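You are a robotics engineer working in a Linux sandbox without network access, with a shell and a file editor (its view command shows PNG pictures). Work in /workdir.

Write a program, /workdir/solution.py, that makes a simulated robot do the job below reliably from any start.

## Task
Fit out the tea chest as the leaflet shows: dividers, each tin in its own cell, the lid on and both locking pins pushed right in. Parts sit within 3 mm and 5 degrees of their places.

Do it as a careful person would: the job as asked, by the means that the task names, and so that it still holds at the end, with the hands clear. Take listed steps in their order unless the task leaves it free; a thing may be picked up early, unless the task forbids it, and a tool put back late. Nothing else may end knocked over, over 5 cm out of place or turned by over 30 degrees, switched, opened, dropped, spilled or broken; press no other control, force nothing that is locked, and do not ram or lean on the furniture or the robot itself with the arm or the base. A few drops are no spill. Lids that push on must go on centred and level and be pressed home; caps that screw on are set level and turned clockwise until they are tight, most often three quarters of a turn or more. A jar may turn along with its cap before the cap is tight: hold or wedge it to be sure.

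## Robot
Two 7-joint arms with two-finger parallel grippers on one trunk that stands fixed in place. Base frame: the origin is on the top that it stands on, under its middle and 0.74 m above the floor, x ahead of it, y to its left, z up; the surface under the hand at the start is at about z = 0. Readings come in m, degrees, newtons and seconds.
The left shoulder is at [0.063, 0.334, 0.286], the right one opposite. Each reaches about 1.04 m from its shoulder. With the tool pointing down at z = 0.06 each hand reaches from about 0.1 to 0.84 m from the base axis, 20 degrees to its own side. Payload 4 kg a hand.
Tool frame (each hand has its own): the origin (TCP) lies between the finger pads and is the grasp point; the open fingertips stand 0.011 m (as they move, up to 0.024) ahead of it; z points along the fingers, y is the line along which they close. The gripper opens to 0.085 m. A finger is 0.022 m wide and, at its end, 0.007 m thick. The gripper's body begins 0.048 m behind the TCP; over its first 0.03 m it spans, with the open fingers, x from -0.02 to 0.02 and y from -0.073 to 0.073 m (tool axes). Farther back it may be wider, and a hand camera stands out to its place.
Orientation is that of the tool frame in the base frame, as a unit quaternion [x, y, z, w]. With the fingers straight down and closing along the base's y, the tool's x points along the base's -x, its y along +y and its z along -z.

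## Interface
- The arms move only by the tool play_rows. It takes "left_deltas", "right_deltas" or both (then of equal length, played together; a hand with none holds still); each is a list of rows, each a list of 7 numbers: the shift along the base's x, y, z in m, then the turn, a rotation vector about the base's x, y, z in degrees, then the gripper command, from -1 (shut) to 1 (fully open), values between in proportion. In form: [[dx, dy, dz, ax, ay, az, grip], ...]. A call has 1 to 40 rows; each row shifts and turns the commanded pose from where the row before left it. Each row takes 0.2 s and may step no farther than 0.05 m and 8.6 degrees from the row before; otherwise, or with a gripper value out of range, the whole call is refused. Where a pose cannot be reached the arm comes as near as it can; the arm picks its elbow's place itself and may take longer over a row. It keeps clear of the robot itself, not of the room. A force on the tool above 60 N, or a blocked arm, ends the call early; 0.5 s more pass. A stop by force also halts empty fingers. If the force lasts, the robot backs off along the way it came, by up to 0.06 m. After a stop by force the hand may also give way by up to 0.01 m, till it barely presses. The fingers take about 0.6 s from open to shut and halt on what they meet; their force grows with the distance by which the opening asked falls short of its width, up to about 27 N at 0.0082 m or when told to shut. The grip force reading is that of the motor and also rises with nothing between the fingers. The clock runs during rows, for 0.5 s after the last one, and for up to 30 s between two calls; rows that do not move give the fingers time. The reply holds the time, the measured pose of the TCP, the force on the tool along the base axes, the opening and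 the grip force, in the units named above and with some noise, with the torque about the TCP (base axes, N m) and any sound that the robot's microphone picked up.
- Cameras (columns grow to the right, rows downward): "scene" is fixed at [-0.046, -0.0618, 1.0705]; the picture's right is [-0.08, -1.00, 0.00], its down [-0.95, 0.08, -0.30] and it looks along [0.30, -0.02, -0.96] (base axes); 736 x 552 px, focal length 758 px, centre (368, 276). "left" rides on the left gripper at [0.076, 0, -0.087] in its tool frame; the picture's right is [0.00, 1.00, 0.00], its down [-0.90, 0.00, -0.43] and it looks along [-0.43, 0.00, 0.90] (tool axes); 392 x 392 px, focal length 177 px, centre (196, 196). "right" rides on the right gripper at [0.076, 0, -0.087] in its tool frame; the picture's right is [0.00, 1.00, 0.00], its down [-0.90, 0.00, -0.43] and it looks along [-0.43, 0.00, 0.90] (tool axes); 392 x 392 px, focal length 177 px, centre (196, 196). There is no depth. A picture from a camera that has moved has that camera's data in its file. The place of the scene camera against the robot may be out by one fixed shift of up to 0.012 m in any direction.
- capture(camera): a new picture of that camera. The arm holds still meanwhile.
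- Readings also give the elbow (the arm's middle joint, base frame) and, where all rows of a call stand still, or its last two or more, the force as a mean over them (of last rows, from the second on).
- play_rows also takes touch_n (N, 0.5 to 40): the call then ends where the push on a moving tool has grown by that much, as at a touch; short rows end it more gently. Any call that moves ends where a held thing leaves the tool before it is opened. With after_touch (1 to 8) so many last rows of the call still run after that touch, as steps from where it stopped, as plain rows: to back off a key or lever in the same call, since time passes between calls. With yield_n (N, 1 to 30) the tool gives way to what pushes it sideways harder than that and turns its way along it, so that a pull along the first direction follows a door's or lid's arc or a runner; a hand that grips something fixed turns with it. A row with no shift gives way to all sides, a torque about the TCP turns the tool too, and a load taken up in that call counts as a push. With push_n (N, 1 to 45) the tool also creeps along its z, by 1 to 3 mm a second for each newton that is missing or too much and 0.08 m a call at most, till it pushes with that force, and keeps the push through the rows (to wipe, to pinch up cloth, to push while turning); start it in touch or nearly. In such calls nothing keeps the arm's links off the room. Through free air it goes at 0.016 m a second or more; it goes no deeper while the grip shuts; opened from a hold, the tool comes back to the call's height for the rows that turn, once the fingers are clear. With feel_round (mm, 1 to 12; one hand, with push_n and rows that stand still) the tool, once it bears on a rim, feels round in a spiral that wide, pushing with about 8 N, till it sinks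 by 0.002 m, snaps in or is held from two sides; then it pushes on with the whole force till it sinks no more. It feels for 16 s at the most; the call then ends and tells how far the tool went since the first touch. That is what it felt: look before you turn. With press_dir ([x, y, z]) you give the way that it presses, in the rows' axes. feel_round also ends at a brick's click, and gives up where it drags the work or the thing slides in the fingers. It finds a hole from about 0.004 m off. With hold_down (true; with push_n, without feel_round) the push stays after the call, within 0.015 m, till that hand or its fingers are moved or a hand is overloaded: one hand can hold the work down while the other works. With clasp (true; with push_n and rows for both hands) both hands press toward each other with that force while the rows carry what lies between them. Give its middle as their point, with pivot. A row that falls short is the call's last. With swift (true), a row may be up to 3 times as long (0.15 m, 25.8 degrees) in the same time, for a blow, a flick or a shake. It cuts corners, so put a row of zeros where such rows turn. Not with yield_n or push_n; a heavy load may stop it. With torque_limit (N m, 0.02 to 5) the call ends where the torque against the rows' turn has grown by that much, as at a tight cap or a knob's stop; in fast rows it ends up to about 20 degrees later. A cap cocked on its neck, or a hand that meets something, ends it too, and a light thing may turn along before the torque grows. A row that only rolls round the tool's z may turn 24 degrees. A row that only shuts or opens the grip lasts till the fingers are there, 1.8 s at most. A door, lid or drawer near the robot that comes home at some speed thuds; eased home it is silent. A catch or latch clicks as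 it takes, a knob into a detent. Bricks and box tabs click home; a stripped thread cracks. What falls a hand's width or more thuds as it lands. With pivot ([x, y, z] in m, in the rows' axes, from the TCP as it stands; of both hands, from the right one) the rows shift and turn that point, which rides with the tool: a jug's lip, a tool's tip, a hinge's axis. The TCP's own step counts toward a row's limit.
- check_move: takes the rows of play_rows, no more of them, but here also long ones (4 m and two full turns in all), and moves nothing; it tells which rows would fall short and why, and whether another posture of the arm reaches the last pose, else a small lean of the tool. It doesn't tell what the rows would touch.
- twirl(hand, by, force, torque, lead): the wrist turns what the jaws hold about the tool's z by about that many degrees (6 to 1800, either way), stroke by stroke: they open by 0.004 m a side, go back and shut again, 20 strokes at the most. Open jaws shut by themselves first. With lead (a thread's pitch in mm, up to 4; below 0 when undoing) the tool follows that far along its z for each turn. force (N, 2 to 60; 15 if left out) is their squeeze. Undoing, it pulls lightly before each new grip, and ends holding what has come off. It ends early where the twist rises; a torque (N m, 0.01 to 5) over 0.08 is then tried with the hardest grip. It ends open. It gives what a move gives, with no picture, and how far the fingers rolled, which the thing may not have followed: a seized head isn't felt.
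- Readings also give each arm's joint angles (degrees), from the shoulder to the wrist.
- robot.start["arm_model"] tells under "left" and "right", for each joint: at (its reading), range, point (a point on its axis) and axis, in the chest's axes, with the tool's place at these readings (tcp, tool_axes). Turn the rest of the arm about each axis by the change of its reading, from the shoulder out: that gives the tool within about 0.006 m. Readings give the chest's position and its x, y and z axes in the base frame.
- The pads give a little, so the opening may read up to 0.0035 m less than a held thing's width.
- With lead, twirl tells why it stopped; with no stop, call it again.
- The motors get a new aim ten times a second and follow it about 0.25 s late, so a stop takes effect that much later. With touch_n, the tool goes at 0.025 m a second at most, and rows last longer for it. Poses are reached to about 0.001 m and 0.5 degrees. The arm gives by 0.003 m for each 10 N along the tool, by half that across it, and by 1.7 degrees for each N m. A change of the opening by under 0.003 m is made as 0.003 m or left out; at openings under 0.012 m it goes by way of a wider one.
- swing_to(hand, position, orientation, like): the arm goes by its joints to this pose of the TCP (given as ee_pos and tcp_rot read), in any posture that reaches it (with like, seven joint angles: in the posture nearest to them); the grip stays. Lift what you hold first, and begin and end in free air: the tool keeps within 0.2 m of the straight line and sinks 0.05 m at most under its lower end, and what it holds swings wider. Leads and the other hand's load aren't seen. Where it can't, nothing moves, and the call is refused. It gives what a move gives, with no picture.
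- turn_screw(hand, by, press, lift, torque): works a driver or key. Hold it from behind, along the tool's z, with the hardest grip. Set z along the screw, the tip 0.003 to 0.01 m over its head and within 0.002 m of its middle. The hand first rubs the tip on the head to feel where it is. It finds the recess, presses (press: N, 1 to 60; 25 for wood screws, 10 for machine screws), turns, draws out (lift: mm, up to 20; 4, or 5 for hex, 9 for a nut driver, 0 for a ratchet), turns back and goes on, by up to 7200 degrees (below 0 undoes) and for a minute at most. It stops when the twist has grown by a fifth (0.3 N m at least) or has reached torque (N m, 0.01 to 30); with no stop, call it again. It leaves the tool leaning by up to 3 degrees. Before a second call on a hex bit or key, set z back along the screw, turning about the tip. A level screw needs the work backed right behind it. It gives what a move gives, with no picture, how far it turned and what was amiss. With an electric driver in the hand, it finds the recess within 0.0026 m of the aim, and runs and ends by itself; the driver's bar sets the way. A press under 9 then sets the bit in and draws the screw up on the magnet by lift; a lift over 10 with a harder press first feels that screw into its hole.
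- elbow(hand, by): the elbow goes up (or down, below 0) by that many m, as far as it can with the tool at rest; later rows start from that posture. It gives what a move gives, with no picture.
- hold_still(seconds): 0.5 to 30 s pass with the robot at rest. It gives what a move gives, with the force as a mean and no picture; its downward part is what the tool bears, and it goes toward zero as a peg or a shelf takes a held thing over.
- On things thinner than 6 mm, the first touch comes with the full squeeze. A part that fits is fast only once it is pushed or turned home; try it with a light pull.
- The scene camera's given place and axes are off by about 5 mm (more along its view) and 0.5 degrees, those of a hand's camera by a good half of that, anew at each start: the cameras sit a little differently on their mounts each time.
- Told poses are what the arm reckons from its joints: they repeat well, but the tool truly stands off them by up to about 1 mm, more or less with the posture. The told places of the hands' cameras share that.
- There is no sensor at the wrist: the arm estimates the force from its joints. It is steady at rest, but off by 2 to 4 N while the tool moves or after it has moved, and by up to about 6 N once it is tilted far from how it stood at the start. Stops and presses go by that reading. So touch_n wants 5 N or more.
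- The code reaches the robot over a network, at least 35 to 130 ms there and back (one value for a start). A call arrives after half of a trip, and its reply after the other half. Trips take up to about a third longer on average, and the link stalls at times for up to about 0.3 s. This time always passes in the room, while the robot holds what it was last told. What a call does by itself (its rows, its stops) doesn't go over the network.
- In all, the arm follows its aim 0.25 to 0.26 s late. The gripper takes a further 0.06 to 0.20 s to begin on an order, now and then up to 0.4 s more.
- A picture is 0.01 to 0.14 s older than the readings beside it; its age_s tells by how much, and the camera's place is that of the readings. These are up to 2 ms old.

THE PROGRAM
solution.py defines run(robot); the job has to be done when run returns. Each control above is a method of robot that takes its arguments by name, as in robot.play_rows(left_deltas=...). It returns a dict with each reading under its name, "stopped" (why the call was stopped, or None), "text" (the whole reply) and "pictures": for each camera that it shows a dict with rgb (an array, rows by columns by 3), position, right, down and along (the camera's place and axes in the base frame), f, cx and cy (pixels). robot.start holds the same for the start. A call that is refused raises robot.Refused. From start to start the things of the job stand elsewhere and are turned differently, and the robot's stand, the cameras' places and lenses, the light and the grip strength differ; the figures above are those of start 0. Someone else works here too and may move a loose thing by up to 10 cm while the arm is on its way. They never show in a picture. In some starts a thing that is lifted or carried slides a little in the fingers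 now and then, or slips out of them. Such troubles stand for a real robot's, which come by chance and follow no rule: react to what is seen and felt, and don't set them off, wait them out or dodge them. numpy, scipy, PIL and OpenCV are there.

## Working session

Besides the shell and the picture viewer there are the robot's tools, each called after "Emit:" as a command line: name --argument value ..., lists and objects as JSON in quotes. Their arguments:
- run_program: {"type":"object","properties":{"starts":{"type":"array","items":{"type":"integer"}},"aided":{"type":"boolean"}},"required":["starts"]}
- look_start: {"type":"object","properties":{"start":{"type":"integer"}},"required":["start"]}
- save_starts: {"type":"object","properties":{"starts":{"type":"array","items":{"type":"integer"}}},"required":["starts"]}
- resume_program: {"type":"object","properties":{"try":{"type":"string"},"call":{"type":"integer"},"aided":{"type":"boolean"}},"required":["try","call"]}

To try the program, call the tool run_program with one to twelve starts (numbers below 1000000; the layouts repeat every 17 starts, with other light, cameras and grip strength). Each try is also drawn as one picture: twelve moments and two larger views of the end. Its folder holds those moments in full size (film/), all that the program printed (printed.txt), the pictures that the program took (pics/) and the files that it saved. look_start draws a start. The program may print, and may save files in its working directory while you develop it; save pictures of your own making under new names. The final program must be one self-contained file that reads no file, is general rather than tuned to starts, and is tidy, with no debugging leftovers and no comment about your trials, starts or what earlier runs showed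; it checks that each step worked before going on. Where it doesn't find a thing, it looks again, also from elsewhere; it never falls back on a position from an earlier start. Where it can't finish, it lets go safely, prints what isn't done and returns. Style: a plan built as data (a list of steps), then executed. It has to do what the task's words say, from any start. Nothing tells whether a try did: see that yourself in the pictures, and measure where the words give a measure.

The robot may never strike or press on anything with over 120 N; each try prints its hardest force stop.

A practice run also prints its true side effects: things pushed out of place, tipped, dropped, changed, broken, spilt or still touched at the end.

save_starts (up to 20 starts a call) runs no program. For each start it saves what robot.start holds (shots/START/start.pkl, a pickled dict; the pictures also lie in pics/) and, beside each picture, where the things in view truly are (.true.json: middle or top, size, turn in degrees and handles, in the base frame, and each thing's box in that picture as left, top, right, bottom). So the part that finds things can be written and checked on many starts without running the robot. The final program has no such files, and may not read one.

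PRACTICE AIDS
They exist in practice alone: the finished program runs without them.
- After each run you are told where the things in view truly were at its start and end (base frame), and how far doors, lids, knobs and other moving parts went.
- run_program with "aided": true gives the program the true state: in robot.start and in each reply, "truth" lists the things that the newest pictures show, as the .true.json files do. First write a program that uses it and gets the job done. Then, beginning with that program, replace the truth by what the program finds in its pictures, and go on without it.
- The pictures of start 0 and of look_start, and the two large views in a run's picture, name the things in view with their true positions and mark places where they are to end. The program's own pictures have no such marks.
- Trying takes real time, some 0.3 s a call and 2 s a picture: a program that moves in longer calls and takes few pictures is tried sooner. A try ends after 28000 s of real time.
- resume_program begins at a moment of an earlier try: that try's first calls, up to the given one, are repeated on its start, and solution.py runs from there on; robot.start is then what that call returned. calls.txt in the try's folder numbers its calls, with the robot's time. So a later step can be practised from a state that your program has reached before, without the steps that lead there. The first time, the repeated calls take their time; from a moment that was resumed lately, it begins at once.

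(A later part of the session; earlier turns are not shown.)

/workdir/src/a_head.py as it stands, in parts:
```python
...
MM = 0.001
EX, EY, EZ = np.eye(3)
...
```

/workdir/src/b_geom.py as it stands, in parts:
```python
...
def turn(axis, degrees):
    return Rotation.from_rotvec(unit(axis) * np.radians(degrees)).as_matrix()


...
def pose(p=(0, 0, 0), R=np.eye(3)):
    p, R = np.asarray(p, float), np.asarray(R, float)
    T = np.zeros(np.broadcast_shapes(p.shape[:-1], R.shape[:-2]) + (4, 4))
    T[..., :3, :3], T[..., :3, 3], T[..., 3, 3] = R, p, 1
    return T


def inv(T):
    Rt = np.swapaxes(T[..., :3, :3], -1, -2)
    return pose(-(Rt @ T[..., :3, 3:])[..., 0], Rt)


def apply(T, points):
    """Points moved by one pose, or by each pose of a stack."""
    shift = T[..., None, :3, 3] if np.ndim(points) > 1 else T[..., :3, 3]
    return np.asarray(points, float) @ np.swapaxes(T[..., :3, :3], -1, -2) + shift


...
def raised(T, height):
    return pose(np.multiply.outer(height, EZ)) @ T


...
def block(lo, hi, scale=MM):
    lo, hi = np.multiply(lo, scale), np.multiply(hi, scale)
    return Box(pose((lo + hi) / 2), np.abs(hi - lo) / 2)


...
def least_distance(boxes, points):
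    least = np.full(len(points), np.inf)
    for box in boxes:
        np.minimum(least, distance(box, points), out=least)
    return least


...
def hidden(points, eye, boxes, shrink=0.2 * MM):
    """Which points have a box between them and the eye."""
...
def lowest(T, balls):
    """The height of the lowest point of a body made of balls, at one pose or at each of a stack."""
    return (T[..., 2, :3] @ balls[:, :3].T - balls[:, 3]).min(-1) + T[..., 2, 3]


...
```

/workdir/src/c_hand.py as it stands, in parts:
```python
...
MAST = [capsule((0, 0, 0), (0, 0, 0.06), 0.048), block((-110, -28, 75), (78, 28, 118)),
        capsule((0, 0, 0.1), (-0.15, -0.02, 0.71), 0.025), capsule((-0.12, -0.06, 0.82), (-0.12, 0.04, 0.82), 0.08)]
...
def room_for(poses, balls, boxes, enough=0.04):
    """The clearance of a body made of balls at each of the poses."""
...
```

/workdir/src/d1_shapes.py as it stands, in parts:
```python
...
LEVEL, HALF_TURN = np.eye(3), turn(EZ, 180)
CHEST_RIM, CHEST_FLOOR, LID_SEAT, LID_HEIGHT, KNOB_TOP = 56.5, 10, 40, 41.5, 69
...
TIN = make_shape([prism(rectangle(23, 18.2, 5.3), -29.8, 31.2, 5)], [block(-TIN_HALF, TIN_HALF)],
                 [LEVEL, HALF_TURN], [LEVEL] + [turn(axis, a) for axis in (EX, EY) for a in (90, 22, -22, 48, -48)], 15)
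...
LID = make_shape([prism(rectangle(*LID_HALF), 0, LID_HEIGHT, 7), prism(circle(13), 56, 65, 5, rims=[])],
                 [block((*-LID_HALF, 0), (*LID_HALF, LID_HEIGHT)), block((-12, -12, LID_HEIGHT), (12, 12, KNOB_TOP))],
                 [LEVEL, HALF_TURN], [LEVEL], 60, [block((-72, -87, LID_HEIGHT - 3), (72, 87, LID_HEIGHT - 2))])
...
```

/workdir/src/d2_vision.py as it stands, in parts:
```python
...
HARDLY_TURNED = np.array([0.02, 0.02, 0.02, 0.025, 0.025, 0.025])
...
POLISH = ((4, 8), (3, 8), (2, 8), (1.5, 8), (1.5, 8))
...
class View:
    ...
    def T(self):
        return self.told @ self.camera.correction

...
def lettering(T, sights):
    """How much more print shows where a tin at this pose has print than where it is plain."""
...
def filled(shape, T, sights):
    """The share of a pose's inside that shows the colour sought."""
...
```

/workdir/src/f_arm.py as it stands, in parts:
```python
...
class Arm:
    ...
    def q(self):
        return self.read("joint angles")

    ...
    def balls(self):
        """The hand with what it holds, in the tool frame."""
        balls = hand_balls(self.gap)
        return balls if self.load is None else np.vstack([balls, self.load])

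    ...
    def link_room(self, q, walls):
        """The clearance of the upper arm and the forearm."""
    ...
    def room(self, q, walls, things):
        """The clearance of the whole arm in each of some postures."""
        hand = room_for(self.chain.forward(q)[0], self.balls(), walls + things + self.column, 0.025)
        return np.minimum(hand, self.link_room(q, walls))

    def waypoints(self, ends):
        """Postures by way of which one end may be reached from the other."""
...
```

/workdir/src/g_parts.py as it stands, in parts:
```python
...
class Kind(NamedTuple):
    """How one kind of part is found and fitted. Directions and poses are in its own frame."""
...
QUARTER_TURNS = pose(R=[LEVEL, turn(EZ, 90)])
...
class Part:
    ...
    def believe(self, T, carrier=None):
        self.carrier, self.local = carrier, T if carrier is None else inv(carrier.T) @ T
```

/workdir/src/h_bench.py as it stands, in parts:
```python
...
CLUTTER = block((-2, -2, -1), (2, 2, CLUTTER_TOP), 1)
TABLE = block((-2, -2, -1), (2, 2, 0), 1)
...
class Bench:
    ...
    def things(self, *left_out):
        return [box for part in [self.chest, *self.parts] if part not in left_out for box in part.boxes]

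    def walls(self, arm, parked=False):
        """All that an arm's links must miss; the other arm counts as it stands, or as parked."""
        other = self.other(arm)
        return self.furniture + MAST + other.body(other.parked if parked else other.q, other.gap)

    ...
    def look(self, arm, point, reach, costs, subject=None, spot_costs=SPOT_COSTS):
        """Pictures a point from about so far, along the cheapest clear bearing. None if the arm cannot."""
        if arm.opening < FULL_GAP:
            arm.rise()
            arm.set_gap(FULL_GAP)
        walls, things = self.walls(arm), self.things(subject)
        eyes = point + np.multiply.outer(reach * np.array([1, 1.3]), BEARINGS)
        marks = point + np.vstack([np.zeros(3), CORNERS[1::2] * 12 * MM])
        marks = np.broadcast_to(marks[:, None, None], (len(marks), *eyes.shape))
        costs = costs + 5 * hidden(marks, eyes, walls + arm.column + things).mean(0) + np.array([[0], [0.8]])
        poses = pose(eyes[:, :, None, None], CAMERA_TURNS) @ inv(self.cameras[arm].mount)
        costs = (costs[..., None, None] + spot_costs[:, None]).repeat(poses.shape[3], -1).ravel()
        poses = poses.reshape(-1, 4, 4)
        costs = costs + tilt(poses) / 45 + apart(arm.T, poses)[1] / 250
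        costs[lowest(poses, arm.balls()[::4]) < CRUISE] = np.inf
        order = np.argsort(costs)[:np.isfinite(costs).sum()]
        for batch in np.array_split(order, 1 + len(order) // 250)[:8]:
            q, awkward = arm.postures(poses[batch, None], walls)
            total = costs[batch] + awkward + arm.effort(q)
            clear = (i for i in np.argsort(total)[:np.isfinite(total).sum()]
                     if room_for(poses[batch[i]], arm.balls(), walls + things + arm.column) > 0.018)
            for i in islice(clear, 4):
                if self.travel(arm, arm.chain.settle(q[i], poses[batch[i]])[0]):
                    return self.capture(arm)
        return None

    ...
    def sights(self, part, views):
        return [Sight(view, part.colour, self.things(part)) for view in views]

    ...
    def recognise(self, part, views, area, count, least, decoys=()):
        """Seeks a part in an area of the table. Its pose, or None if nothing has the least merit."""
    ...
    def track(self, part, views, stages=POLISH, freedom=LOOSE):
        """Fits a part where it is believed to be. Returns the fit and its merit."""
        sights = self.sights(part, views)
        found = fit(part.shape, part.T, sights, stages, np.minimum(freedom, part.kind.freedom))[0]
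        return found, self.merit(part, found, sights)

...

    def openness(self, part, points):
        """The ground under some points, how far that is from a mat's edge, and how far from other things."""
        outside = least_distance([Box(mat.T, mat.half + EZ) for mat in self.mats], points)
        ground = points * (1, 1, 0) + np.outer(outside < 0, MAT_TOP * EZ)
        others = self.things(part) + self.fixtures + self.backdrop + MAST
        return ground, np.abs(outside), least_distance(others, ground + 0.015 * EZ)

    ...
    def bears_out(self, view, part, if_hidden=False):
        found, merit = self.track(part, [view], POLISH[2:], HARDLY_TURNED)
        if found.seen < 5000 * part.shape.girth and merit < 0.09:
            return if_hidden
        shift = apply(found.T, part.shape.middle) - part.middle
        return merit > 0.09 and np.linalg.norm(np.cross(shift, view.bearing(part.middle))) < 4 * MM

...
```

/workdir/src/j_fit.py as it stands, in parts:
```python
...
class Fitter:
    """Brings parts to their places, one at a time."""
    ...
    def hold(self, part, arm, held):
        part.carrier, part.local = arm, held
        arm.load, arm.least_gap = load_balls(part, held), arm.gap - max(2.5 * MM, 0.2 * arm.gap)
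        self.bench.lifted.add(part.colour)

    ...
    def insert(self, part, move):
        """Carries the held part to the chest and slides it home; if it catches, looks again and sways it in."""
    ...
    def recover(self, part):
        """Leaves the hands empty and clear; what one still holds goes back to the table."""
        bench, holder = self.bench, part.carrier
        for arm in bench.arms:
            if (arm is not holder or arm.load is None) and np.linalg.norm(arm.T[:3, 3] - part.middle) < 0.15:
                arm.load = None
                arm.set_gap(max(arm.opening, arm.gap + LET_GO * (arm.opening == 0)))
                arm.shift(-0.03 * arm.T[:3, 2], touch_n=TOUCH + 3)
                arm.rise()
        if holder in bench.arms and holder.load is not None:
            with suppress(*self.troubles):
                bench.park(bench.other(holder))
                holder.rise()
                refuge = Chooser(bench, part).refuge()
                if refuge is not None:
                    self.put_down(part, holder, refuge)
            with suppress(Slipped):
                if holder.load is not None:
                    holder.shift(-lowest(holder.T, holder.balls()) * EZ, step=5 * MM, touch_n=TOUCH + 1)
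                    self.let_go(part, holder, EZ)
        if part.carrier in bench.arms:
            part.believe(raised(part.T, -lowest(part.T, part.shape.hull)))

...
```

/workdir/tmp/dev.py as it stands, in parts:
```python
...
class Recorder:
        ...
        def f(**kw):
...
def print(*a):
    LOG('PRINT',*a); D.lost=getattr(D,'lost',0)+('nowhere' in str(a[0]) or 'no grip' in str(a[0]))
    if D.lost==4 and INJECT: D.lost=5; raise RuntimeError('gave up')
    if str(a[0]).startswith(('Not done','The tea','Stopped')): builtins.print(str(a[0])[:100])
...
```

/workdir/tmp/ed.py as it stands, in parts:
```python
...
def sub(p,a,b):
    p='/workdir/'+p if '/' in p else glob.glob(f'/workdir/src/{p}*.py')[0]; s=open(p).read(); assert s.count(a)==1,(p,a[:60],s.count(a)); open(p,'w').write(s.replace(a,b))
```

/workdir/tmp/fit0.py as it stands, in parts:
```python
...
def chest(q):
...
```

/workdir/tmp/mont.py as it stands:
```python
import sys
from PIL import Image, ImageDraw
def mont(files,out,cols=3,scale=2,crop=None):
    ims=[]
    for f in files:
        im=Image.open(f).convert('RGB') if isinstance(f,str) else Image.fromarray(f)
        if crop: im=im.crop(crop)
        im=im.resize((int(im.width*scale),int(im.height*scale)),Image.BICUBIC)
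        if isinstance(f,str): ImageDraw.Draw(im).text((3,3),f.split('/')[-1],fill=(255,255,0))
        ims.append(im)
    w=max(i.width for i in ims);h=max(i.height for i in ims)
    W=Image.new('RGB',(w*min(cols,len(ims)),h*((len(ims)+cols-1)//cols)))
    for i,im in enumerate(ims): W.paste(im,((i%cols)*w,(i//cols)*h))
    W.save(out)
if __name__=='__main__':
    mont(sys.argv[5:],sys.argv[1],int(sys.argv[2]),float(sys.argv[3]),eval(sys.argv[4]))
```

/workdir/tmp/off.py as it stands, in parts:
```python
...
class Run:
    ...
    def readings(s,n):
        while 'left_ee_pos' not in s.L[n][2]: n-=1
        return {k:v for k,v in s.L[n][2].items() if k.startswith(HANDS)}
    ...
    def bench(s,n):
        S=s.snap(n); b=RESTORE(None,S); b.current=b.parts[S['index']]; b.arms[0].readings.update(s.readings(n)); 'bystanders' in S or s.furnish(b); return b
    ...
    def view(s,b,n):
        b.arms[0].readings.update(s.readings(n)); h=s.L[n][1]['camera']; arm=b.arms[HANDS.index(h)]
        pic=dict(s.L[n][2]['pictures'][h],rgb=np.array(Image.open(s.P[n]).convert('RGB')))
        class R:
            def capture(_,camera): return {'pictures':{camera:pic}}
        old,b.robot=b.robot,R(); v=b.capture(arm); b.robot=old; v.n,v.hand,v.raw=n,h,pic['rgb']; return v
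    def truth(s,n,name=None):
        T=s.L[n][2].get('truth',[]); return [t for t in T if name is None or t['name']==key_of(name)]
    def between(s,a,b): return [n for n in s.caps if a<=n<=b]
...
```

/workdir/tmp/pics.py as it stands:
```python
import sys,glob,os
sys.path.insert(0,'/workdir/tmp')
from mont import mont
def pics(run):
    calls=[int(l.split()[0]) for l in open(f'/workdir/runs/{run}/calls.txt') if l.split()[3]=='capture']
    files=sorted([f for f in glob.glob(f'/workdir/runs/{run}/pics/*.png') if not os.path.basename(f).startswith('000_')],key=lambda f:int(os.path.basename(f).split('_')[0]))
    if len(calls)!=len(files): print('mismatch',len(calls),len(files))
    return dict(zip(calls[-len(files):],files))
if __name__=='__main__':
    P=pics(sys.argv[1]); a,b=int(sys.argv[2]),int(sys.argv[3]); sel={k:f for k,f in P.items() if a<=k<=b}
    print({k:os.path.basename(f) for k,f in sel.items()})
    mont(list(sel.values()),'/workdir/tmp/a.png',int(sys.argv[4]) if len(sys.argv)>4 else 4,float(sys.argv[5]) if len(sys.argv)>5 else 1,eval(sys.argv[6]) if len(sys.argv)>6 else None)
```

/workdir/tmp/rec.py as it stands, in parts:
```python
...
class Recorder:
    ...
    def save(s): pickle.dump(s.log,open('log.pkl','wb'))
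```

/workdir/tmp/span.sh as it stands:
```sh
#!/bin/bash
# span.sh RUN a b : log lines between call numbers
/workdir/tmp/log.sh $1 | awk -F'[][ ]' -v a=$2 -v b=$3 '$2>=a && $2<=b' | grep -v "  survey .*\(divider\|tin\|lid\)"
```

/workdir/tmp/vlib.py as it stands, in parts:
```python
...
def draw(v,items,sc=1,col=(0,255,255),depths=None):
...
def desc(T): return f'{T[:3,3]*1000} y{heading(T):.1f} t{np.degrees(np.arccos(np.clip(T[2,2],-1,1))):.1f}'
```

```bash
cd /workdir && grep -n "survey purple\|bystander\|survey .*pin " runs/020_start59/dev.txt | cut -c1-120 | head -24; python3 tmp/pics.py 020_start59 790 822 5 0.8
```

```text
5:[50 139s c10] bystander [ 293.7 -369.9   43. ] y-11.0 t0.0
6:[53 155s c11] bystander [284.9  -1.7 -13.4] y-0.5 t0.0
17:[81 209s c36]   survey purple tin [397.5 115.5  41.3] y110.8 t27.6
21:[81 209s c36]   survey left pin [ 352.6 -340.7   19. ] y-92.2 t0.0
22:[81 209s c36]   survey right pin [ 354.4 -285.5   19. ] y91.6 t0.0
143:[579 1304s c124]   survey purple tin [394.3 109.5  35.4] y15.5 t8.5
147:[579 1304s c124]   survey left pin [ 352.7 -328.    14.9] y-84.7 t0.0
148:[579 1304s c124]   survey right pin None
205:[822 1861s c206]   survey purple tin [398.   78.2  54.3] y143.6 t34.3
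209:[822 1861s c206]   survey left pin [ 351.8 -327.7   14.8] y-84.1 t0.0
210:[822 1861s c206]   survey right pin [ 357.8 -281.2   18.8] y-0.5 t0.0
213:[854 1956s c231]   survey purple tin None
217:[854 1956s c231]   survey left pin [ 351.9 -335.4   12. ] y23.5 t90.0
218:[854 1956s c231]   survey right pin [ 317.1 -131.5    5.8] y98.4 t0.0
221:[884 2048s c252]   survey purple tin None
225:[884 2048s c252]   survey left pin [ 461.5 -352.7   19. ] y77.0 t0.0
226:[884 2048s c252]   survey right pin [ 359.1 -281.3   18.7] y-1.4 t0.0
229:[914 2133s c273]   survey purple tin None
233:[914 2133s c273]   survey left pin [ 352.  -327.9   14.8] y-84.6 t0.0
234:[914 2133s c273]   survey right pin [ 357.9 -281.3   18.8] y0.4 t0.0
238:[939 2203s c292]   survey purple tin None
242:[939 2203s c292]   survey left pin [ 352.3 -328.3   14.8] y-84.8 t0.0
243:[939 2203s c292]   survey right pin [ 358.4 -283.6   18.8] y-0.7 t0.0
{791: '850_left.png', 793: '852_left.png', 796: '855_left.png', 798: '857_left.png', 800: '859_left.png', 802: '861_left.png', 804: '863_left.png', 806: '865_left.png', 812: '871_right.png', 814: '873_right.png', 816: '875_right.png', 818: '877_right.png', 822: '881_right.png'}
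```

View /workdir/tmp/a.png

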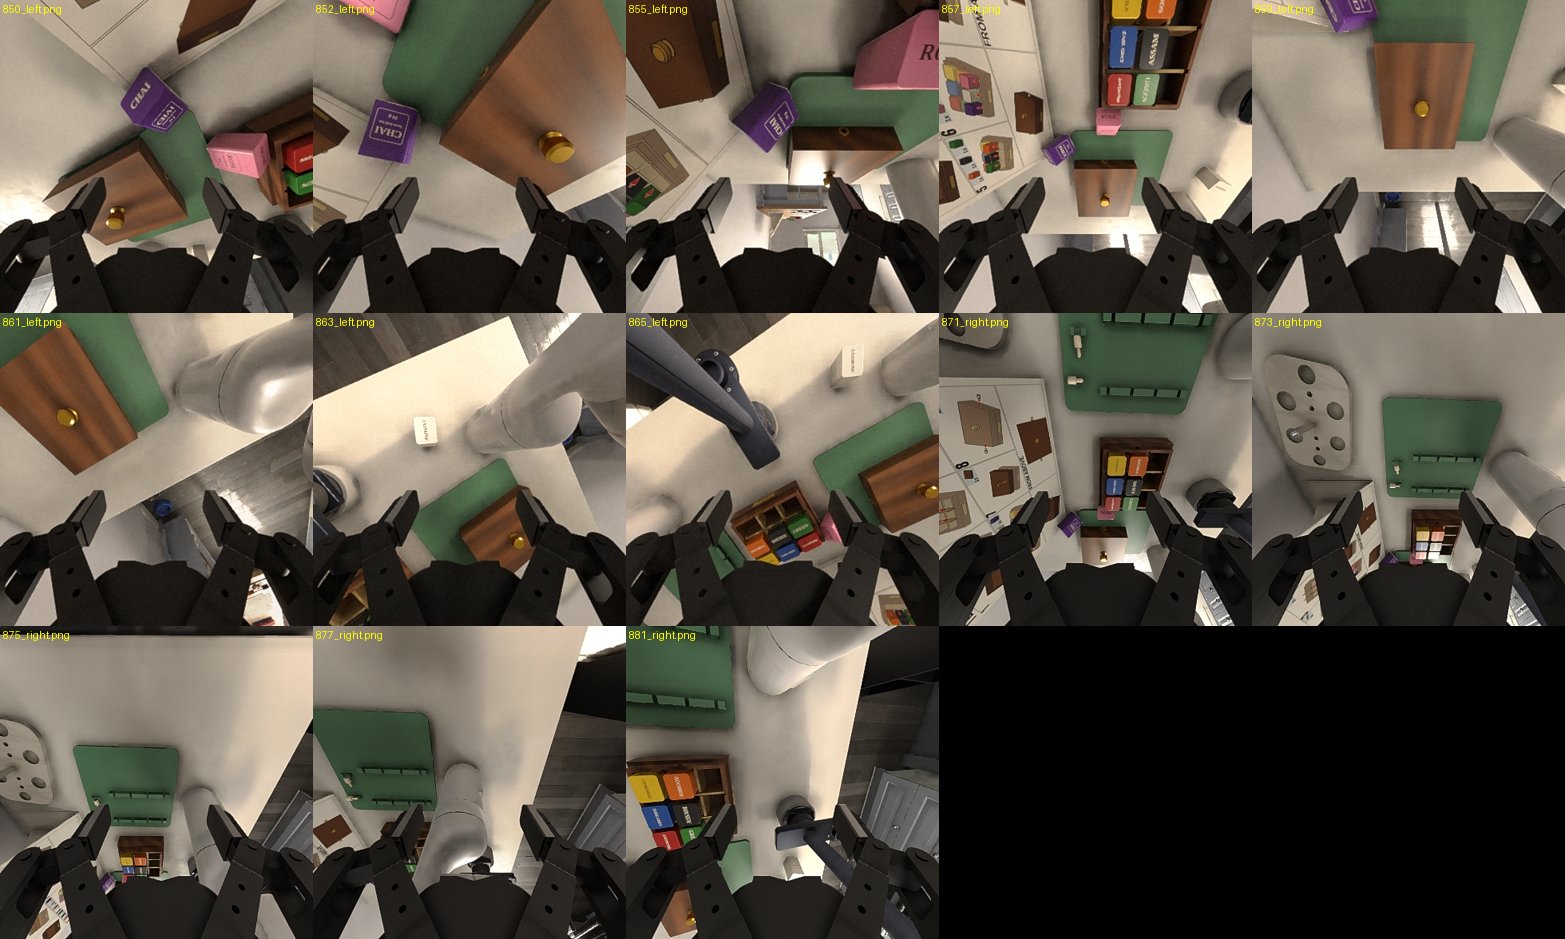

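```bash
cd /workdir && python3 - <<'E'
import sys; sys.path.insert(0,'tmp')
from pics import pics
from mont import mont
sel=[]
for run,a,b,k in (('020_start19',629,658,5),('020_start24',577,606,5),('020_start26',330,369,5)):
    P=pics(run); sel+=[f for n,f in P.items() if a<=n<=b][:k]
mont(sel,'tmp/a.png',5,.8,None)
E
python3 - <<'E'
import sys; sys.path.insert(0,'/workdir/tmp')
from off import *
for run,n,name in (('020_start19',658,'lid'),('020_start24',606,'lid'),('020_start24',767,'lid'),('020_start26',369,'red tin'),('020_start59',822,'purple tin')):
    R=Run(run); T=[t for k in R.between(n-30,n) for t in R.truth(k,name)]; print(run,T[-1] if T else None, np.round(R.bench(n).chest.T[:3,3]*1000))
E
```

```text
020_start19 {'name': 'chest lid', 'centre': [0.461, 0.198, 0.068], 'size': [0.187, 0.157, 0.069], 'yaw': -88.0, 'tilt': 28, 'foot_top_z': [0.0, 0.136]} [334.  76.   0.]
020_start24 {'name': 'chest lid', 'centre': [0.442, 0.297, 0.075], 'size': [0.187, 0.157, 0.069], 'yaw': 111.0, 'tilt': 19, 'foot_top_z': [0.009, 0.142]} [334. 126.   0.]
020_start24 {'name': 'chest lid', 'centre': [0.442, 0.297, 0.075], 'size': [0.187, 0.157, 0.069], 'yaw': 111.0, 'tilt': 19, 'foot_top_z': [0.009, 0.142]} [334. 126.   0.]
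020_start26 {'name': 'red tea tin', 'centre': [0.409, -0.159, 0.038], 'size': [0.047, 0.037, 0.063], 'yaw': 7.0, 'tilt': 40, 'foot_top_z': [-0.001, 0.077]} [234.  25.   0.]
020_start59 {'name': 'purple tea tin', 'centre': [0.405, 0.112, 0.034], 'size': [0.047, 0.037, 0.063], 'yaw': -70.0, 'tilt': 44, 'foot_top_z': [-0.001, 0.07]} [234. -75.   0.]
```

View /workdir/tmp/a.png

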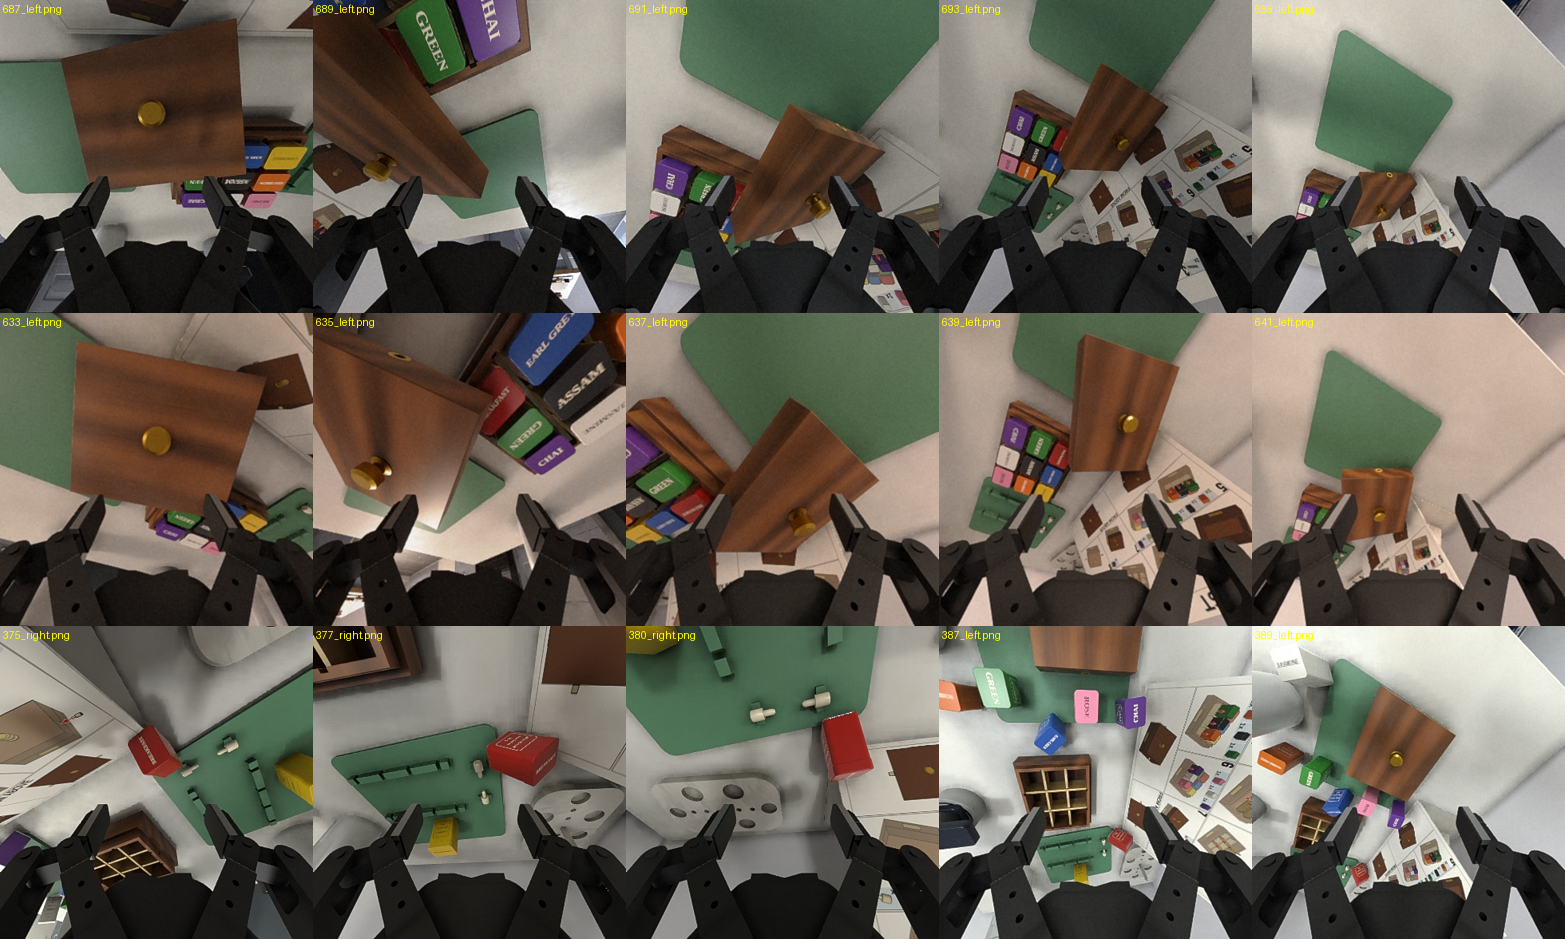

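```bash
cd /workdir && cat tmp/vlib.py | head -30; cat tmp/ed.py; python3 - <<'E'
import sys; sys.path.insert(0,'/workdir/tmp')
from ed import sub
sub('h_','''        room = least_distance(self.things(part) + MAST, core), least_distance(self.bystanders, core * (1, 1, 0))
        if np.min(room) < -1 * MM:
            return None
''','''        clashes = least_distance(self.things(part) + MAST, core).min() < -1 * MM
        if clashes or least_distance(self.bystanders, core * (1, 1, 0)).max() < 0:
            return None
''')
E
cat > tmp/t13.py <<'E'
# t13.py RUN a b NAME : redo recognise on each window of 3 captures in a..b, starting from the belief before
from off import *
run,a,b_,name=sys.argv[1],int(sys.argv[2]),int(sys.argv[3]),sys.argv[4]
R=Run(run); caps=R.between(a,b_); K=int(os.environ.get('K',3))
for i in range(K,len(caps)+1,int(os.environ.get('S',1))):
    b=R.bench(caps[i-1]); p=next(q for q in b.parts if q.name==name); b.lifted|={p.colour}
    V=[R.view(b,k) for k in caps[i-K:i]]; T=[t for k in caps for t in R.truth(k,name)][-1]; c=np.array(T['centre'])
    p.believe(None); t0=time.time()
    X=b.recognise(p,V,np.clip(c[:2]+[[-.15],[.15]],*b.area) if K<6 else b.area,4 if K<6 else 24,.15 if K<6 else .06)
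    if X is None: print(caps[i-K:i],'None'); continue
    p.believe(X); mid=apply(X,np.array([0,0,.035*(name=='lid')]))
    print(caps[i-K:i][::K-1],np.round((mid-c)*1000,1),'t%.0f/%s'%(np.degrees(np.arccos(np.clip(X[2,2],-1,1))),T['tilt']),'merit %.2f'%b.track(p,V)[1],'%.0fs'%(time.time()-t0),flush=True)
E
python3 tmp/t13.py 020_start19 629 640 lid;python3 tmp/t13.py 020_start24 577 590 lid; python3 tmp/t13.py 020_start26 330 340 "red tin"; python3 tmp/t13.py 020_start59 790 800 "purple tin"
```

```text
import sys,pickle,time,glob
sys.path.insert(0,'/workdir/tmp')
for _f in sorted(glob.glob('/workdir/src/*.py')): exec(compile(open(_f).read(),_f,'exec'))
from mont import mont
np.set_printoptions(precision=2,suppress=True,linewidth=200)
RUNS=['004_start0']+[f'005_start{i}' for i in (1,2,4,6,8,10,13,16)]
COLS=[capsule((.06,s*.33,0),(.06,s*.33,.29),.05) for s in (1,-1)]
def load(run):
    L=pickle.load(open(f'/workdir/runs/{run}/log.pkl','rb')); cams={h:Camera(np.eye(4)) for h in HANDS}; rd={}; V=[]
    for n,k,r in L:
        rd.update({a:b for a,b in r.items() if a.startswith(HANDS)})
        if n=='capture' and k['camera']!='scene':
            h=k['camera']; v=View(r['pictures'][h],cams[h],pose(rd[h+'_ee_pos'],Rotation.from_quat(rd[h+'_tcp_rot']).as_matrix()),rd[h+'_finger_gap'],MAST+COLS)
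            v.tag=r['tag'] or ('',); v.hand=h; v.truth=r.get('truth',[]); v.raw=r['pictures'][h]['rgb']; V.append(v)
    return V,cams
def draw(v,items,sc=1,col=(0,255,255),depths=None):
    im=cv2.resize(np.clip(v.rgb**.8*170,0,255).astype(np.uint8),None,fx=sc,fy=sc,interpolation=cv2.INTER_CUBIC)
    if depths is not None: im[cv2.Canny(cv2.resize((depths<.16).astype(np.uint8)*255,None,fx=sc,fy=sc),50,100)>0]=(255,0,255)
    for shape,T in items:
        e=shape.edges; eye=apply(inv(T),v.T[:3,3]); f=np.einsum('mi,mki->mk',eye-e.points,e.faces)>0; ok=(f[:,0]!=f[:,1])|(f[:,0]&~e.smooth)
        if len(shape.solids)>1: ok&=~hidden(e.points,eye,shape.solids)
        a,z=v.project(apply(T,e.points-e.tangents*e.lengths[:,None]*.3)); b,_=v.project(apply(T,e.points+e.tangents*e.lengths[:,None]*.3)); ok&=z>.02
        for p,q in zip(a[ok],b[ok]): cv2.line(im,tuple((((p+.5)*sc-.5)*16).astype(int).tolist()),tuple((((q+.5)*sc-.5)*16).astype(int).tolist()),col,1,cv2.LINE_AA,4)
    return im
def desc(T): return f'{T[:3,3]*1000} y{heading(T):.1f} t{np.degrees(np.arccos(np.clip(T[2,2],-1,1))):.1f}'
import glob
def sub(p,a,b):
    p='/workdir/'+p if '/' in p else glob.glob(f'/workdir/src/{p}*.py')[0]; s=open(p).read(); assert s.count(a)==1,(p,a[:60],s.count(a)); open(p,'w').write(s.replace(a,b))
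[631, 633, 635] None
[633, 635, 637] None
[635, 637, 639] None
[579, 583] [ 8.8 19.8 -5.1] t21/19 merit 0.12 1s
[581, 583, 585] None
[583, 587] [-0.5  0.2  1.4] t19/19 merit 0.51 0s
[585, 589] [-0.6  0.3  1.2] t19/19 merit 0.46 0s
[332, 337] [ 0.1 -0.3  1.2] t40/40 merit 0.54 0s
[791, 796] [-0.2 -0.4  2.1] t44/44 merit 0.54 0s
[793, 798] [-0.4 -0.6  1.8] t44/44 merit 0.50 0s
[796, 800] [-0.3  0.1  1.5] t45/44 merit 0.47 0s
```

```bash
cd /workdir && python3 - <<'E'
import sys; sys.path.insert(0,'/workdir/tmp')
from ed import sub
sub('d1','''                 [LEVEL, HALF_TURN], [LEVEL], 60, [block((-72, -87, LID_HEIGHT - 3), (72, 87, LID_HEIGHT - 2))])''',
'''                 [LEVEL, HALF_TURN], [LEVEL] + [turn(turn(EZ, way) @ EX, 22) for way in range(0, 360, 45)], 60,
                 [block((-72, -87, LID_HEIGHT - 3), (72, 87, LID_HEIGHT - 2))])''')
sub('g_','THE_LID = Kind(LID, (0.04,),','THE_LID = Kind(LID, (0.04, 0.07),')
E
python3 tmp/t13.py 020_start19 629 660 lid;python3 tmp/t13.py 020_start24 577 606 lid; K=10 S=10 python3 tmp/t13.py 020_start19 637 734 lid; K=10 S=10 python3 tmp/t13.py 020_start24 586 734 lid
```

```text
[631, 633, 635] None
[633, 635, 637] None
[635, 637, 639] None
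[637, 641] [0.2 0.9 0.2] t28/28 merit 0.46 0s
[639, 643] [0.8 1.2 0.6] t28/28 merit 0.40 1s
[641, 646] [0.2 1.7 0.7] t28/28 merit 0.39 1s
[643, 646, 650] None
[646, 650, 652] None
[650, 652, 654] None
[652, 654, 656] None
[654, 656, 658] None
[579, 583] [  5.2 -53.4  10.7] t14/19 merit 0.16 1s
[581, 583, 585] None
[583, 587] [-0.5  0.2  1.4] t19/19 merit 0.51 0s
[585, 589] [-0.6  0.3  1.2] t19/19 merit 0.46 0s
[587, 591] [-0.6  0.3  2.2] t19/19 merit 0.40 1s
[589, 594] [-1.4  0.8  2.4] t19/19 merit 0.39 1s
[591, 598] [ 0.9 -2.   1. ] t19/19 merit 0.35 1s
[594, 598, 600] None
[598, 600, 602] None
[600, 602, 604] None
[602, 604, 606] None
[637, 658] [0.5 1.3 0.6] t28/28 merit 0.42 1s
[662, 683] [0.6 0.9 1.4] t28/28 merit 0.36 1s
[686, 707] [-24.2   0.3  13.5] t29/28 merit 0.23 5s
[711, 734] [0.3 1.7 0.8] t28/28 merit 0.40 1s
[587, 610] [-0.3  0.   1.4] t19/19 merit 0.42 1s
[612, 633] [-0.7  0.6  1. ] t19/19 merit 0.37 1s
[635, 656] [-0.7  0.3  1.1] t19/19 merit 0.44 1s
[660, 681] [-0.6  0.7  1.9] t19/19 merit 0.45 1s
[683, 708] [  8. -23.   5.] t19/19 merit 0.17 8s
[710, 732] [-0.7  0.6  0.9] t19/19 merit 0.33 1s
```

```bash
cd /workdir && python3 - <<'E'
import sys; sys.path.insert(0,'/workdir/tmp')
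from ed import sub
sub('g_','''SPUN = np.array(''','''SLID_FLAT = np.vstack([pose((x, y, 0)) @ QUARTER_TURNS for x, y in product(np.arange(-75, 76, 15) * MM, repeat=2)])
SPUN = np.array(''')
sub('g_','THE_LID = Kind(LID, (0.04, 0.07), QUARTER_TURNS,','THE_LID = Kind(LID, (0.04, 0.07), SLID_FLAT,')
E
python3 tmp/t13.py 020_start19 629 646 lid;python3 tmp/t13.py 020_start24 577 598 lid; K=10 S=10 python3 tmp/t13.py 020_start19 637 734 lid; K=10 S=10 python3 tmp/t13.py 020_start24 586 734 lid;  python3 tmp/t13.py 020_start24 760 800 lid
```

```text
[631, 635] [-25.2   5.6   6.3] t24/28 merit 0.37 1s
[633, 635, 637] None
[635, 637, 639] None
[637, 641] [0.1 0.8 0.4] t28/28 merit 0.46 0s
[639, 643] [0.4 1.6 0.6] t28/28 merit 0.40 1s
[641, 646] [0.3 1.6 0.6] t28/28 merit 0.39 1s
[579, 583] [-13.8  -3.8   4.3] t14/19 merit 0.22 1s
[581, 585] [-0.6  0.3  1.5] t19/19 merit 0.33 1s
[583, 587] [-0.5  0.2  1.4] t19/19 merit 0.51 0s
[585, 589] [-0.6  0.3  1.2] t19/19 merit 0.46 1s
[587, 591] [-1.1  1.   2.6] t19/19 merit 0.40 1s
[589, 594] [-0.9  0.2  2.1] t19/19 merit 0.39 1s
[591, 598] [-1.3 -0.2  2.6] t19/19 merit 0.36 1s
[637, 658] [0.5 1.3 0.6] t28/28 merit 0.42 2s
[662, 683] [0.6 0.9 1.4] t28/28 merit 0.36 1s
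[686, 707] [0.5 1.3 0.3] t28/28 merit 0.46 1s
[711, 734] [0.3 1.6 0.7] t28/28 merit 0.40 1s
[587, 610] [-0.3  0.   1.4] t19/19 merit 0.42 2s
[612, 633] [-0.7  0.6  1. ] t19/19 merit 0.37 2s
[635, 656] [-0.7  0.3  1.1] t19/19 merit 0.44 2s
[660, 681] [-0.6  0.7  1.9] t19/19 merit 0.45 1s
[683, 708] [-0.4  0.3  2.1] t19/19 merit 0.34 1s
[710, 732] [-0.7  0.6  0.9] t19/19 merit 0.33 1s
[763, 767] [-0.6  0.4  0.4] t19/19 merit 0.54 1s
[765, 771] [-0.7  0.4  0.6] t19/19 merit 0.57 0s
[767, 780] [-0.6 -0.   0.6] t19/19 merit 0.61 0s
[771, 782] [-0.5 -0.   0.7] t19/19 merit 0.54 1s
[780, 784] [-0.8  0.1  0.8] t19/19 merit 0.54 1s
[782, 788] [-0.5 -0.5  0.7] t19/19 merit 0.50 1s
[784, 797] [-0.7 -0.1  0.7] t19/19 merit 0.55 1s
[788, 799] [-0.5  0.9  1.5] t20/19 merit 0.52 1s
```

```bash
cd /workdir && python3 - <<'E'
import sys; sys.path.insert(0,'/workdir/tmp')
from ed import sub
sub('j_','''            part.believe(raised(part.T, -lowest(part.T, part.shape.hull)))''','''            bench.let_fall(part)''')
sub('h_','''    def openness(self, part, points):''','''    def let_fall(self, part):
        """Takes a part that has left the fingers to lie on the first thing below it."""
        poses = raised(part.T, -np.linspace(0, lowest(part.T, part.shape.hull), 30))
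        landed = room_for(poses, part.shape.hull, self.things(part) + [TABLE]) < MM
        part.believe(poses[landed.argmax()])

    def openness(self, part, points):''')
sub('h_','''        walls, things = self.walls(arm), self.things(subject)
        eyes''','''        walls = self.walls(arm)
        eyes''')
sub('h_','''hidden(marks, eyes, walls + arm.column + things).mean(0) + np.array([[0], [0.8]])''','''hidden(marks, eyes, walls + arm.column + self.things(subject)).mean(0) + [[0], [0.8]]''')
sub('h_','''arm.balls(), walls + things + arm.column) > 0.018)''','''arm.balls(), walls + self.things() + arm.column) > 0.018)''')
E
cat > tmp/q8.py <<'E'
from off import *
R=Run('020_start21'); n=573
b=R.bench(n); p=b.current; arm=b.arms[1]
print('q',arm.q,'T',desc(arm.T),arm.T[:3,2],'gap',arm.gap)
for k in range(564,578):
    e=R.L[k]; print(k,e[0],{a:(np.round(v,3) if a!='right_deltas' else len(v)) for a,v in e[1].items()},np.round(e[2].get('right_joint angles',0)))
E
python3 tmp/q8.py; W=200 tmp/span.sh 020_start21 625 900 | grep -v "locate\|grasped" | head -40
```

```text
q [-143.5   27.4    3.   135.7  -23.7   61.    -8.1] T [  43.2 -469.8  140.3] y-174.9 t134.8 [ 0.71  0.07 -0.7 ] gap 0.0472
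[625 1400s c136] PRINT black tin: the right arm finds no way there
[633 1415s c145] choose right cost 8.7 tilts 45/45 w47 open65 drop0 home=False [136.3  94.6  31.5] y90.0 t0.0 
[648 1453s c151]   route right None
[648 1453s c151] RECOVER Setback('the right arm finds no way there')
[648 1453s c157]   route right None
[652 1473s c157] PRINT black tin: the right arm finds no way there
[660 1488s c178] choose right cost 7.9 tilts 45/45 w47 open65 drop0 home=False [ 421.3 -115.4   18.5] y180.0 t90.0 
[665 1521s c178] RECOVER Setback('it is no longer where it was')
[668 1526s c178] PRINT black tin: it is no longer where it was
[673 1533s c199] choose right cost 8.5 tilts 45/45 w47 open65 drop0 home=False [ 421.3 -115.4   18.5] y180.0 t90.0 
[677 1562s c199] RECOVER Setback('it is no longer where it was')
[680 1567s c199] PRINT black tin: it is no longer where it was
[685 1573s c219] choose right cost 9.3 tilts 45/45 w47 open65 drop0 home=False [ 421.3 -115.4   18.5] y180.0 t90.0 
[689 1601s c219] RECOVER Setback('it is no longer where it was')
[692 1605s c219] PRINT black tin: it is no longer where it was
[697 1612s c238] choose right cost 14.4 tilts 45/45 w47 open65 drop0 home=False [421.3 -25.4  31.5] y-135.0 t0.0 
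[708 1653s c242]   route right None
[708 1653s c242] RECOVER Setback('the right arm finds no way there')
[708 1653s c247]   route right None
[712 1671s c247] PRINT black tin: the right arm finds no way there
[720 1687s c268] choose right cost 15.2 tilts 45/45 w47 open65 drop0 home=False [136.3  94.6  31.5] y90.0 t0.0 
[732 1733s c275]   route right None
[732 1733s c275] RECOVER Setback('the right arm finds no way there')
[732 1733s c280]   route right None
[736 1753s c280] PRINT black tin: the right arm finds no way there
[744 1769s c301] choose right cost 12.1 tilts 45/45 w47 open65 drop0 home=False [ 421.3 -115.4   18.5] y180.0 t90.0 
[749 1802s c301] RECOVER Setback('it is no longer where it was')
[752 1807s c301] PRINT black tin: it is no longer where it was
[757 1813s c323] choose right cost 11.9 tilts 45/45 w47 open65 drop0 home=False [136.3  94.6  31.5] y90.0 t0.0 
[768 1857s c329]   route right None
[768 1857s c329] RECOVER Setback('the right arm finds no way there')
[768 1857s c332]   route right None
[772 1874s c332] PRINT black tin: the right arm finds no way there
[780 1890s c353] choose right cost 13.3 tilts 45/45 w47 open65 drop0 home=False [ 421.3 -115.4   18.5] y180.0 t90.0 
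[785 1923s c353] RECOVER Setback('it is no longer where it was')
[788 1927s c353] PRINT black tin: it is no longer where it was
[793 1934s c373] choose right cost 14.3 tilts 45/45 w47 open65 drop0 home=False [136.3  94.6  31.5] y90.0 t0.0 
[804 1976s c378]   route right None
[804 1976s c378] RECOVER Setback('the right arm finds no way there')
[804 1976s c382]   route right NoneTraceback (most recent call last):
  File "/workdir/tmp/q8.py", line 6, in <module>
    e=R.L[k]; print(k,e[0],{a:(np.round(v,3) if a!='right_deltas' else len(v)) for a,v in e[1].items()},np.round(e[2].get('right_joint angles',0)))
                               ~~~~~~~~^^^^^
    return _wrapfunc(a, 'round', decimals=decimals, out=out)
    return _wrapit(obj, method, *args, **kwds)
    result = getattr(arr, method)(*args, **kwds)
numpy._core._exceptions._UFuncNoLoopError: ufunc 'multiply' did not contain a loop with signature matching types (dtype('<U5'), dtype('float64')) -> None
```

```bash
cd /workdir && cat > tmp/q8.py <<'E'
from off import *
R=Run('020_start21'); n=573
b=R.bench(n); p=b.current; arm=b.arms[1]; b.chest.believe(b.chest.T)
print('q',arm.q,'T',desc(arm.T),arm.T[:3,2],'gap',arm.gap,arm.chain.limits.T)
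for k in range(556,578):
    e=R.L[k]
    if e[0]!='capture': print(k,e[0],np.round(e[2].get('right_joint angles',0)),np.round(np.array(e[2]['right_ee_pos'])*1000))
T=pose([.0747,-.4677,.0185],turn(EZ,94.7)@turn(EX,90)); p.believe(T)
b.arms[0].readings.update(R.readings(571)); Fitter.hold(type('F',(),{'bench':b}),p,arm,inv(arm.T)@T); b.arms[0].readings.update(R.readings(573))
walls=b.walls(arm); things=b.things(p)+[CLUTTER]
print('room here',arm.room(arm.q[None],walls,things),'link',arm.link_room(arm.q[None],walls))
for nm,bx in (('walls',b.furniture),('mast',MAST),('col',arm.column),('clutter',[CLUTTER])): print(nm,room_for(arm.T,arm.balls(),bx,.1))
goal=arm.parked
ends=np.array([arm.q,goal]); vias=arm.waypoints(ends); r=arm.room(vias,walls,things)
for v,x in zip(vias,r):
    if x>.018: print(np.round(v),round(x*1000),round(1000*arm.room(np.linspace(arm.q,v,40),walls,things).min()),round(1000*arm.room(np.linspace(goal,v,40),walls,things).min()))
E
python3 tmp/q8.py
```

```text
q [-143.5   27.4    3.   135.7  -23.7   61.    -8.1] T [  43.2 -469.8  140.3] y-174.9 t134.8 [ 0.71  0.07 -0.7 ] gap 0.0472 [[-175. -126. -175.    2. -175. -117. -175.]
 [ 175.  126.  175.  145.  175.  117.  175.]]
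557 swing_to [-13.  22.   0. 126.   8.  70.   7.] [ 186. -402.  166.]
558 swing_to [-13.  27.   0. 127.   9.  64.   6.] [ 186. -402.  136.]
560 swing_to [-13. -15.  -0. 115.   0.  80.   6.] [ 256. -372.  328.]
561 swing_to [-62. -14.   3. 127.   5.  68.  20.] [ 118. -505.  260.]
562 swing_to [-115.  -12.    3.  139.    9.   56.   35.] [ -43. -447.  200.]
563 swing_to [-156.   39.    3.  123.  -20.   71.   -5.] [ -26. -467.  130.]
565 play_rows [-156.   39.    3.  123.  -20.   71.   -5.] [ -26. -467.  130.]
566 swing_to [-147.   31.    3.  132.  -22.   61.   -7.] [  14. -473.  126.]
567 play_rows [-148.   43.    2.  133.  -26.   49.   -0.] [  14. -472.   62.]
569 play_rows [-147.   43.    2.  133.  -26.   49.   -1.] [  15. -473.   62.]
570 play_rows [-146.   48.   -1.  137.  -31.   40.    3.] [  44. -470.   33.]
571 play_rows [-146.   48.   -1.  137.  -31.   40.    3.] [  44. -470.   34.]
572 play_rows [-146.   44.   -0.  137.  -29.   44.    0.] [  43. -471.   58.]
573 play_rows [-144.   27.    3.  136.  -24.   61.   -8.] [  43. -470.  140.]
574 play_rows [-146.   49.   -1.  137.  -31.   40.    3.] [  44. -470.   34.]
575 play_rows [-146.   48.   -1.  137.  -31.   40.    3.] [  44. -470.   34.]
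576 play_rows [-146.   46.    0.  137.  -30.   42.    2.] [  44. -470.   46.]
577 play_rows [-144.   30.    2.  136.  -24.   58.   -7.] [  44. -470.  128.]
room here [0.02] link [0.04]
walls 0.07269256814885605
mast 0.1
col 0.04134802279107163
clutter 0.016720145756778493
[-143.   22.    3.  134.  -22.   67.  -11.] 25 17 -136
[ 0. -7.  0. 37.  0. 70. -8.] 25 -164 25
[-0. 10. -0. 90. -0. 80. -8.] 25 -131 25
[ 0. 10. -0. 90. -0. 80. -8.] 25 -131 25
[ 0. 10. -0. 90. -0. 80. -8.] 25 -131 25
[ 0. 10. -0. 90. -0. 80. -8.] 25 -131 25
[ -0. -15.  -0. 115.  -0.  80.  -8.] 25 -60 25
[  0. -15.  -0. 115.  -0.  80.  -8.] 25 -60 25
[  0. -15.  -0. 115.  -0.  80.  -8.] 25 -60 25
[-144.  -15.   -0.  115.   -0.   80.   -8.] 25 17 -121
[  0. -15.  -0. 115.  -0.  80.  -8.] 25 -60 25
[ -0. -12.  -0.  50.  -0.  80.  -8.] 25 -146 25
[  0. -12.  -0.  50.  -0.  80.  -8.] 25 -146 25
[  0. -12.  -0.  50.  -0.  80.  -8.] 25 -146 25
[  0. -12.  -0.  50.  -0.  80.  -8.] 25 -146 25
[-13. -53.   2.  81.  18.  48.  32.] 25 -132 25
[-65. -21. -27.  98.   3.  90. -25.] 25 -68 25
[-62.  -7. -28.  58.   0.  83. -12.] 25 -143 25
[-23. -23. -31.  68. -16.  39. -31.] 25 -133 25
[-38. -18.   0.  29.   3.  60. -34.] 25 -145 25
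[-99. -17.  38. 130.   7.  62.  12.] 25 14 -132
[-144.    3.   16.  129.  -33.   72.  -19.] 25 17 -132
[-15.   3. -11.  80.  22.  59. -18.] 25 -138 25
[-25. -27. -32.  78.  35.  34. -34.] 25 -126 25
[-84. -21. -67.  52.  21.  54.  11.] 25 -145 25
[-17. -18. -29.  52.  -7.  62. -24.] 25 -130 25
[-13. -23.   1.  65.  -7.  52.  19.] 25 -133 25
```

```bash
cd /workdir && python3 - <<'E'
import sys; sys.path.insert(0,'/workdir/tmp')
from off import *
R=Run('020_start21'); ims=[]
for n in R.between(655,690):
    b=R.bench(n); p=b.current; v=R.view(b,n); t=R.truth(n,'black tin')
    if not t: continue
    t=t[0]; p.believe(pose(t['centre'],turn(EZ,t['yaw'])@turn(EX,90))); f,m=b.track(p,[v],POLISH[2:],HARDLY_TURNED)
    print(n,v.hand,'support %.2f seen %.0f merit %.2f filled %.2f lett %.2f'%(f.support,f.seen,m,filled(p.shape,f.T,b.sights(p,[v])),lettering(f.T,b.sights(p,[v]))),np.round((f.T-p.T)[:3,3]*1000,1),b.bears_out(v,p,True))
    ims.append(draw(v,[(TIN,p.T)]))
Image.fromarray(np.vstack([np.hstack(ims[:4]),np.hstack(ims[4:8])])).save('tmp/a.png')
E
```

```text
655 right support 0.66 seen 320 merit 0.61 filled 0.85 lett 0.76 [-0.3 -0.3  0.9] True
660 right support 0.38 seen 214 merit 0.23 filled 0.38 lett 0.23 [-1.1  1.  -0.8] True
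665 right support 0.26 seen 267 merit 0.09 filled 0.22 lett -0.08 [-0.4  0.2  0.9] True
671 right support 0.40 seen 318 merit 0.31 filled 0.60 lett 0.20 [-0.1  0.4  0.4] True
673 right support 0.43 seen 174 merit 0.27 filled 0.47 lett 0.15 [-0.4  1.1 -1.2] True
677 right support 0.26 seen 258 merit 0.08 filled 0.19 lett -0.05 [4.9 0.3 1. ] False
683 right support 0.44 seen 323 merit 0.34 filled 0.62 lett 0.20 [0.  0.5 0.4] True
685 right support 0.44 seen 175 merit 0.30 filled 0.48 lett 0.19 [-0.6  1.2 -1.1] True
689 right support 0.23 seen 296 merit 0.07 filled 0.21 lett 0.05 [-1.2  0.3 -0. ] False
```

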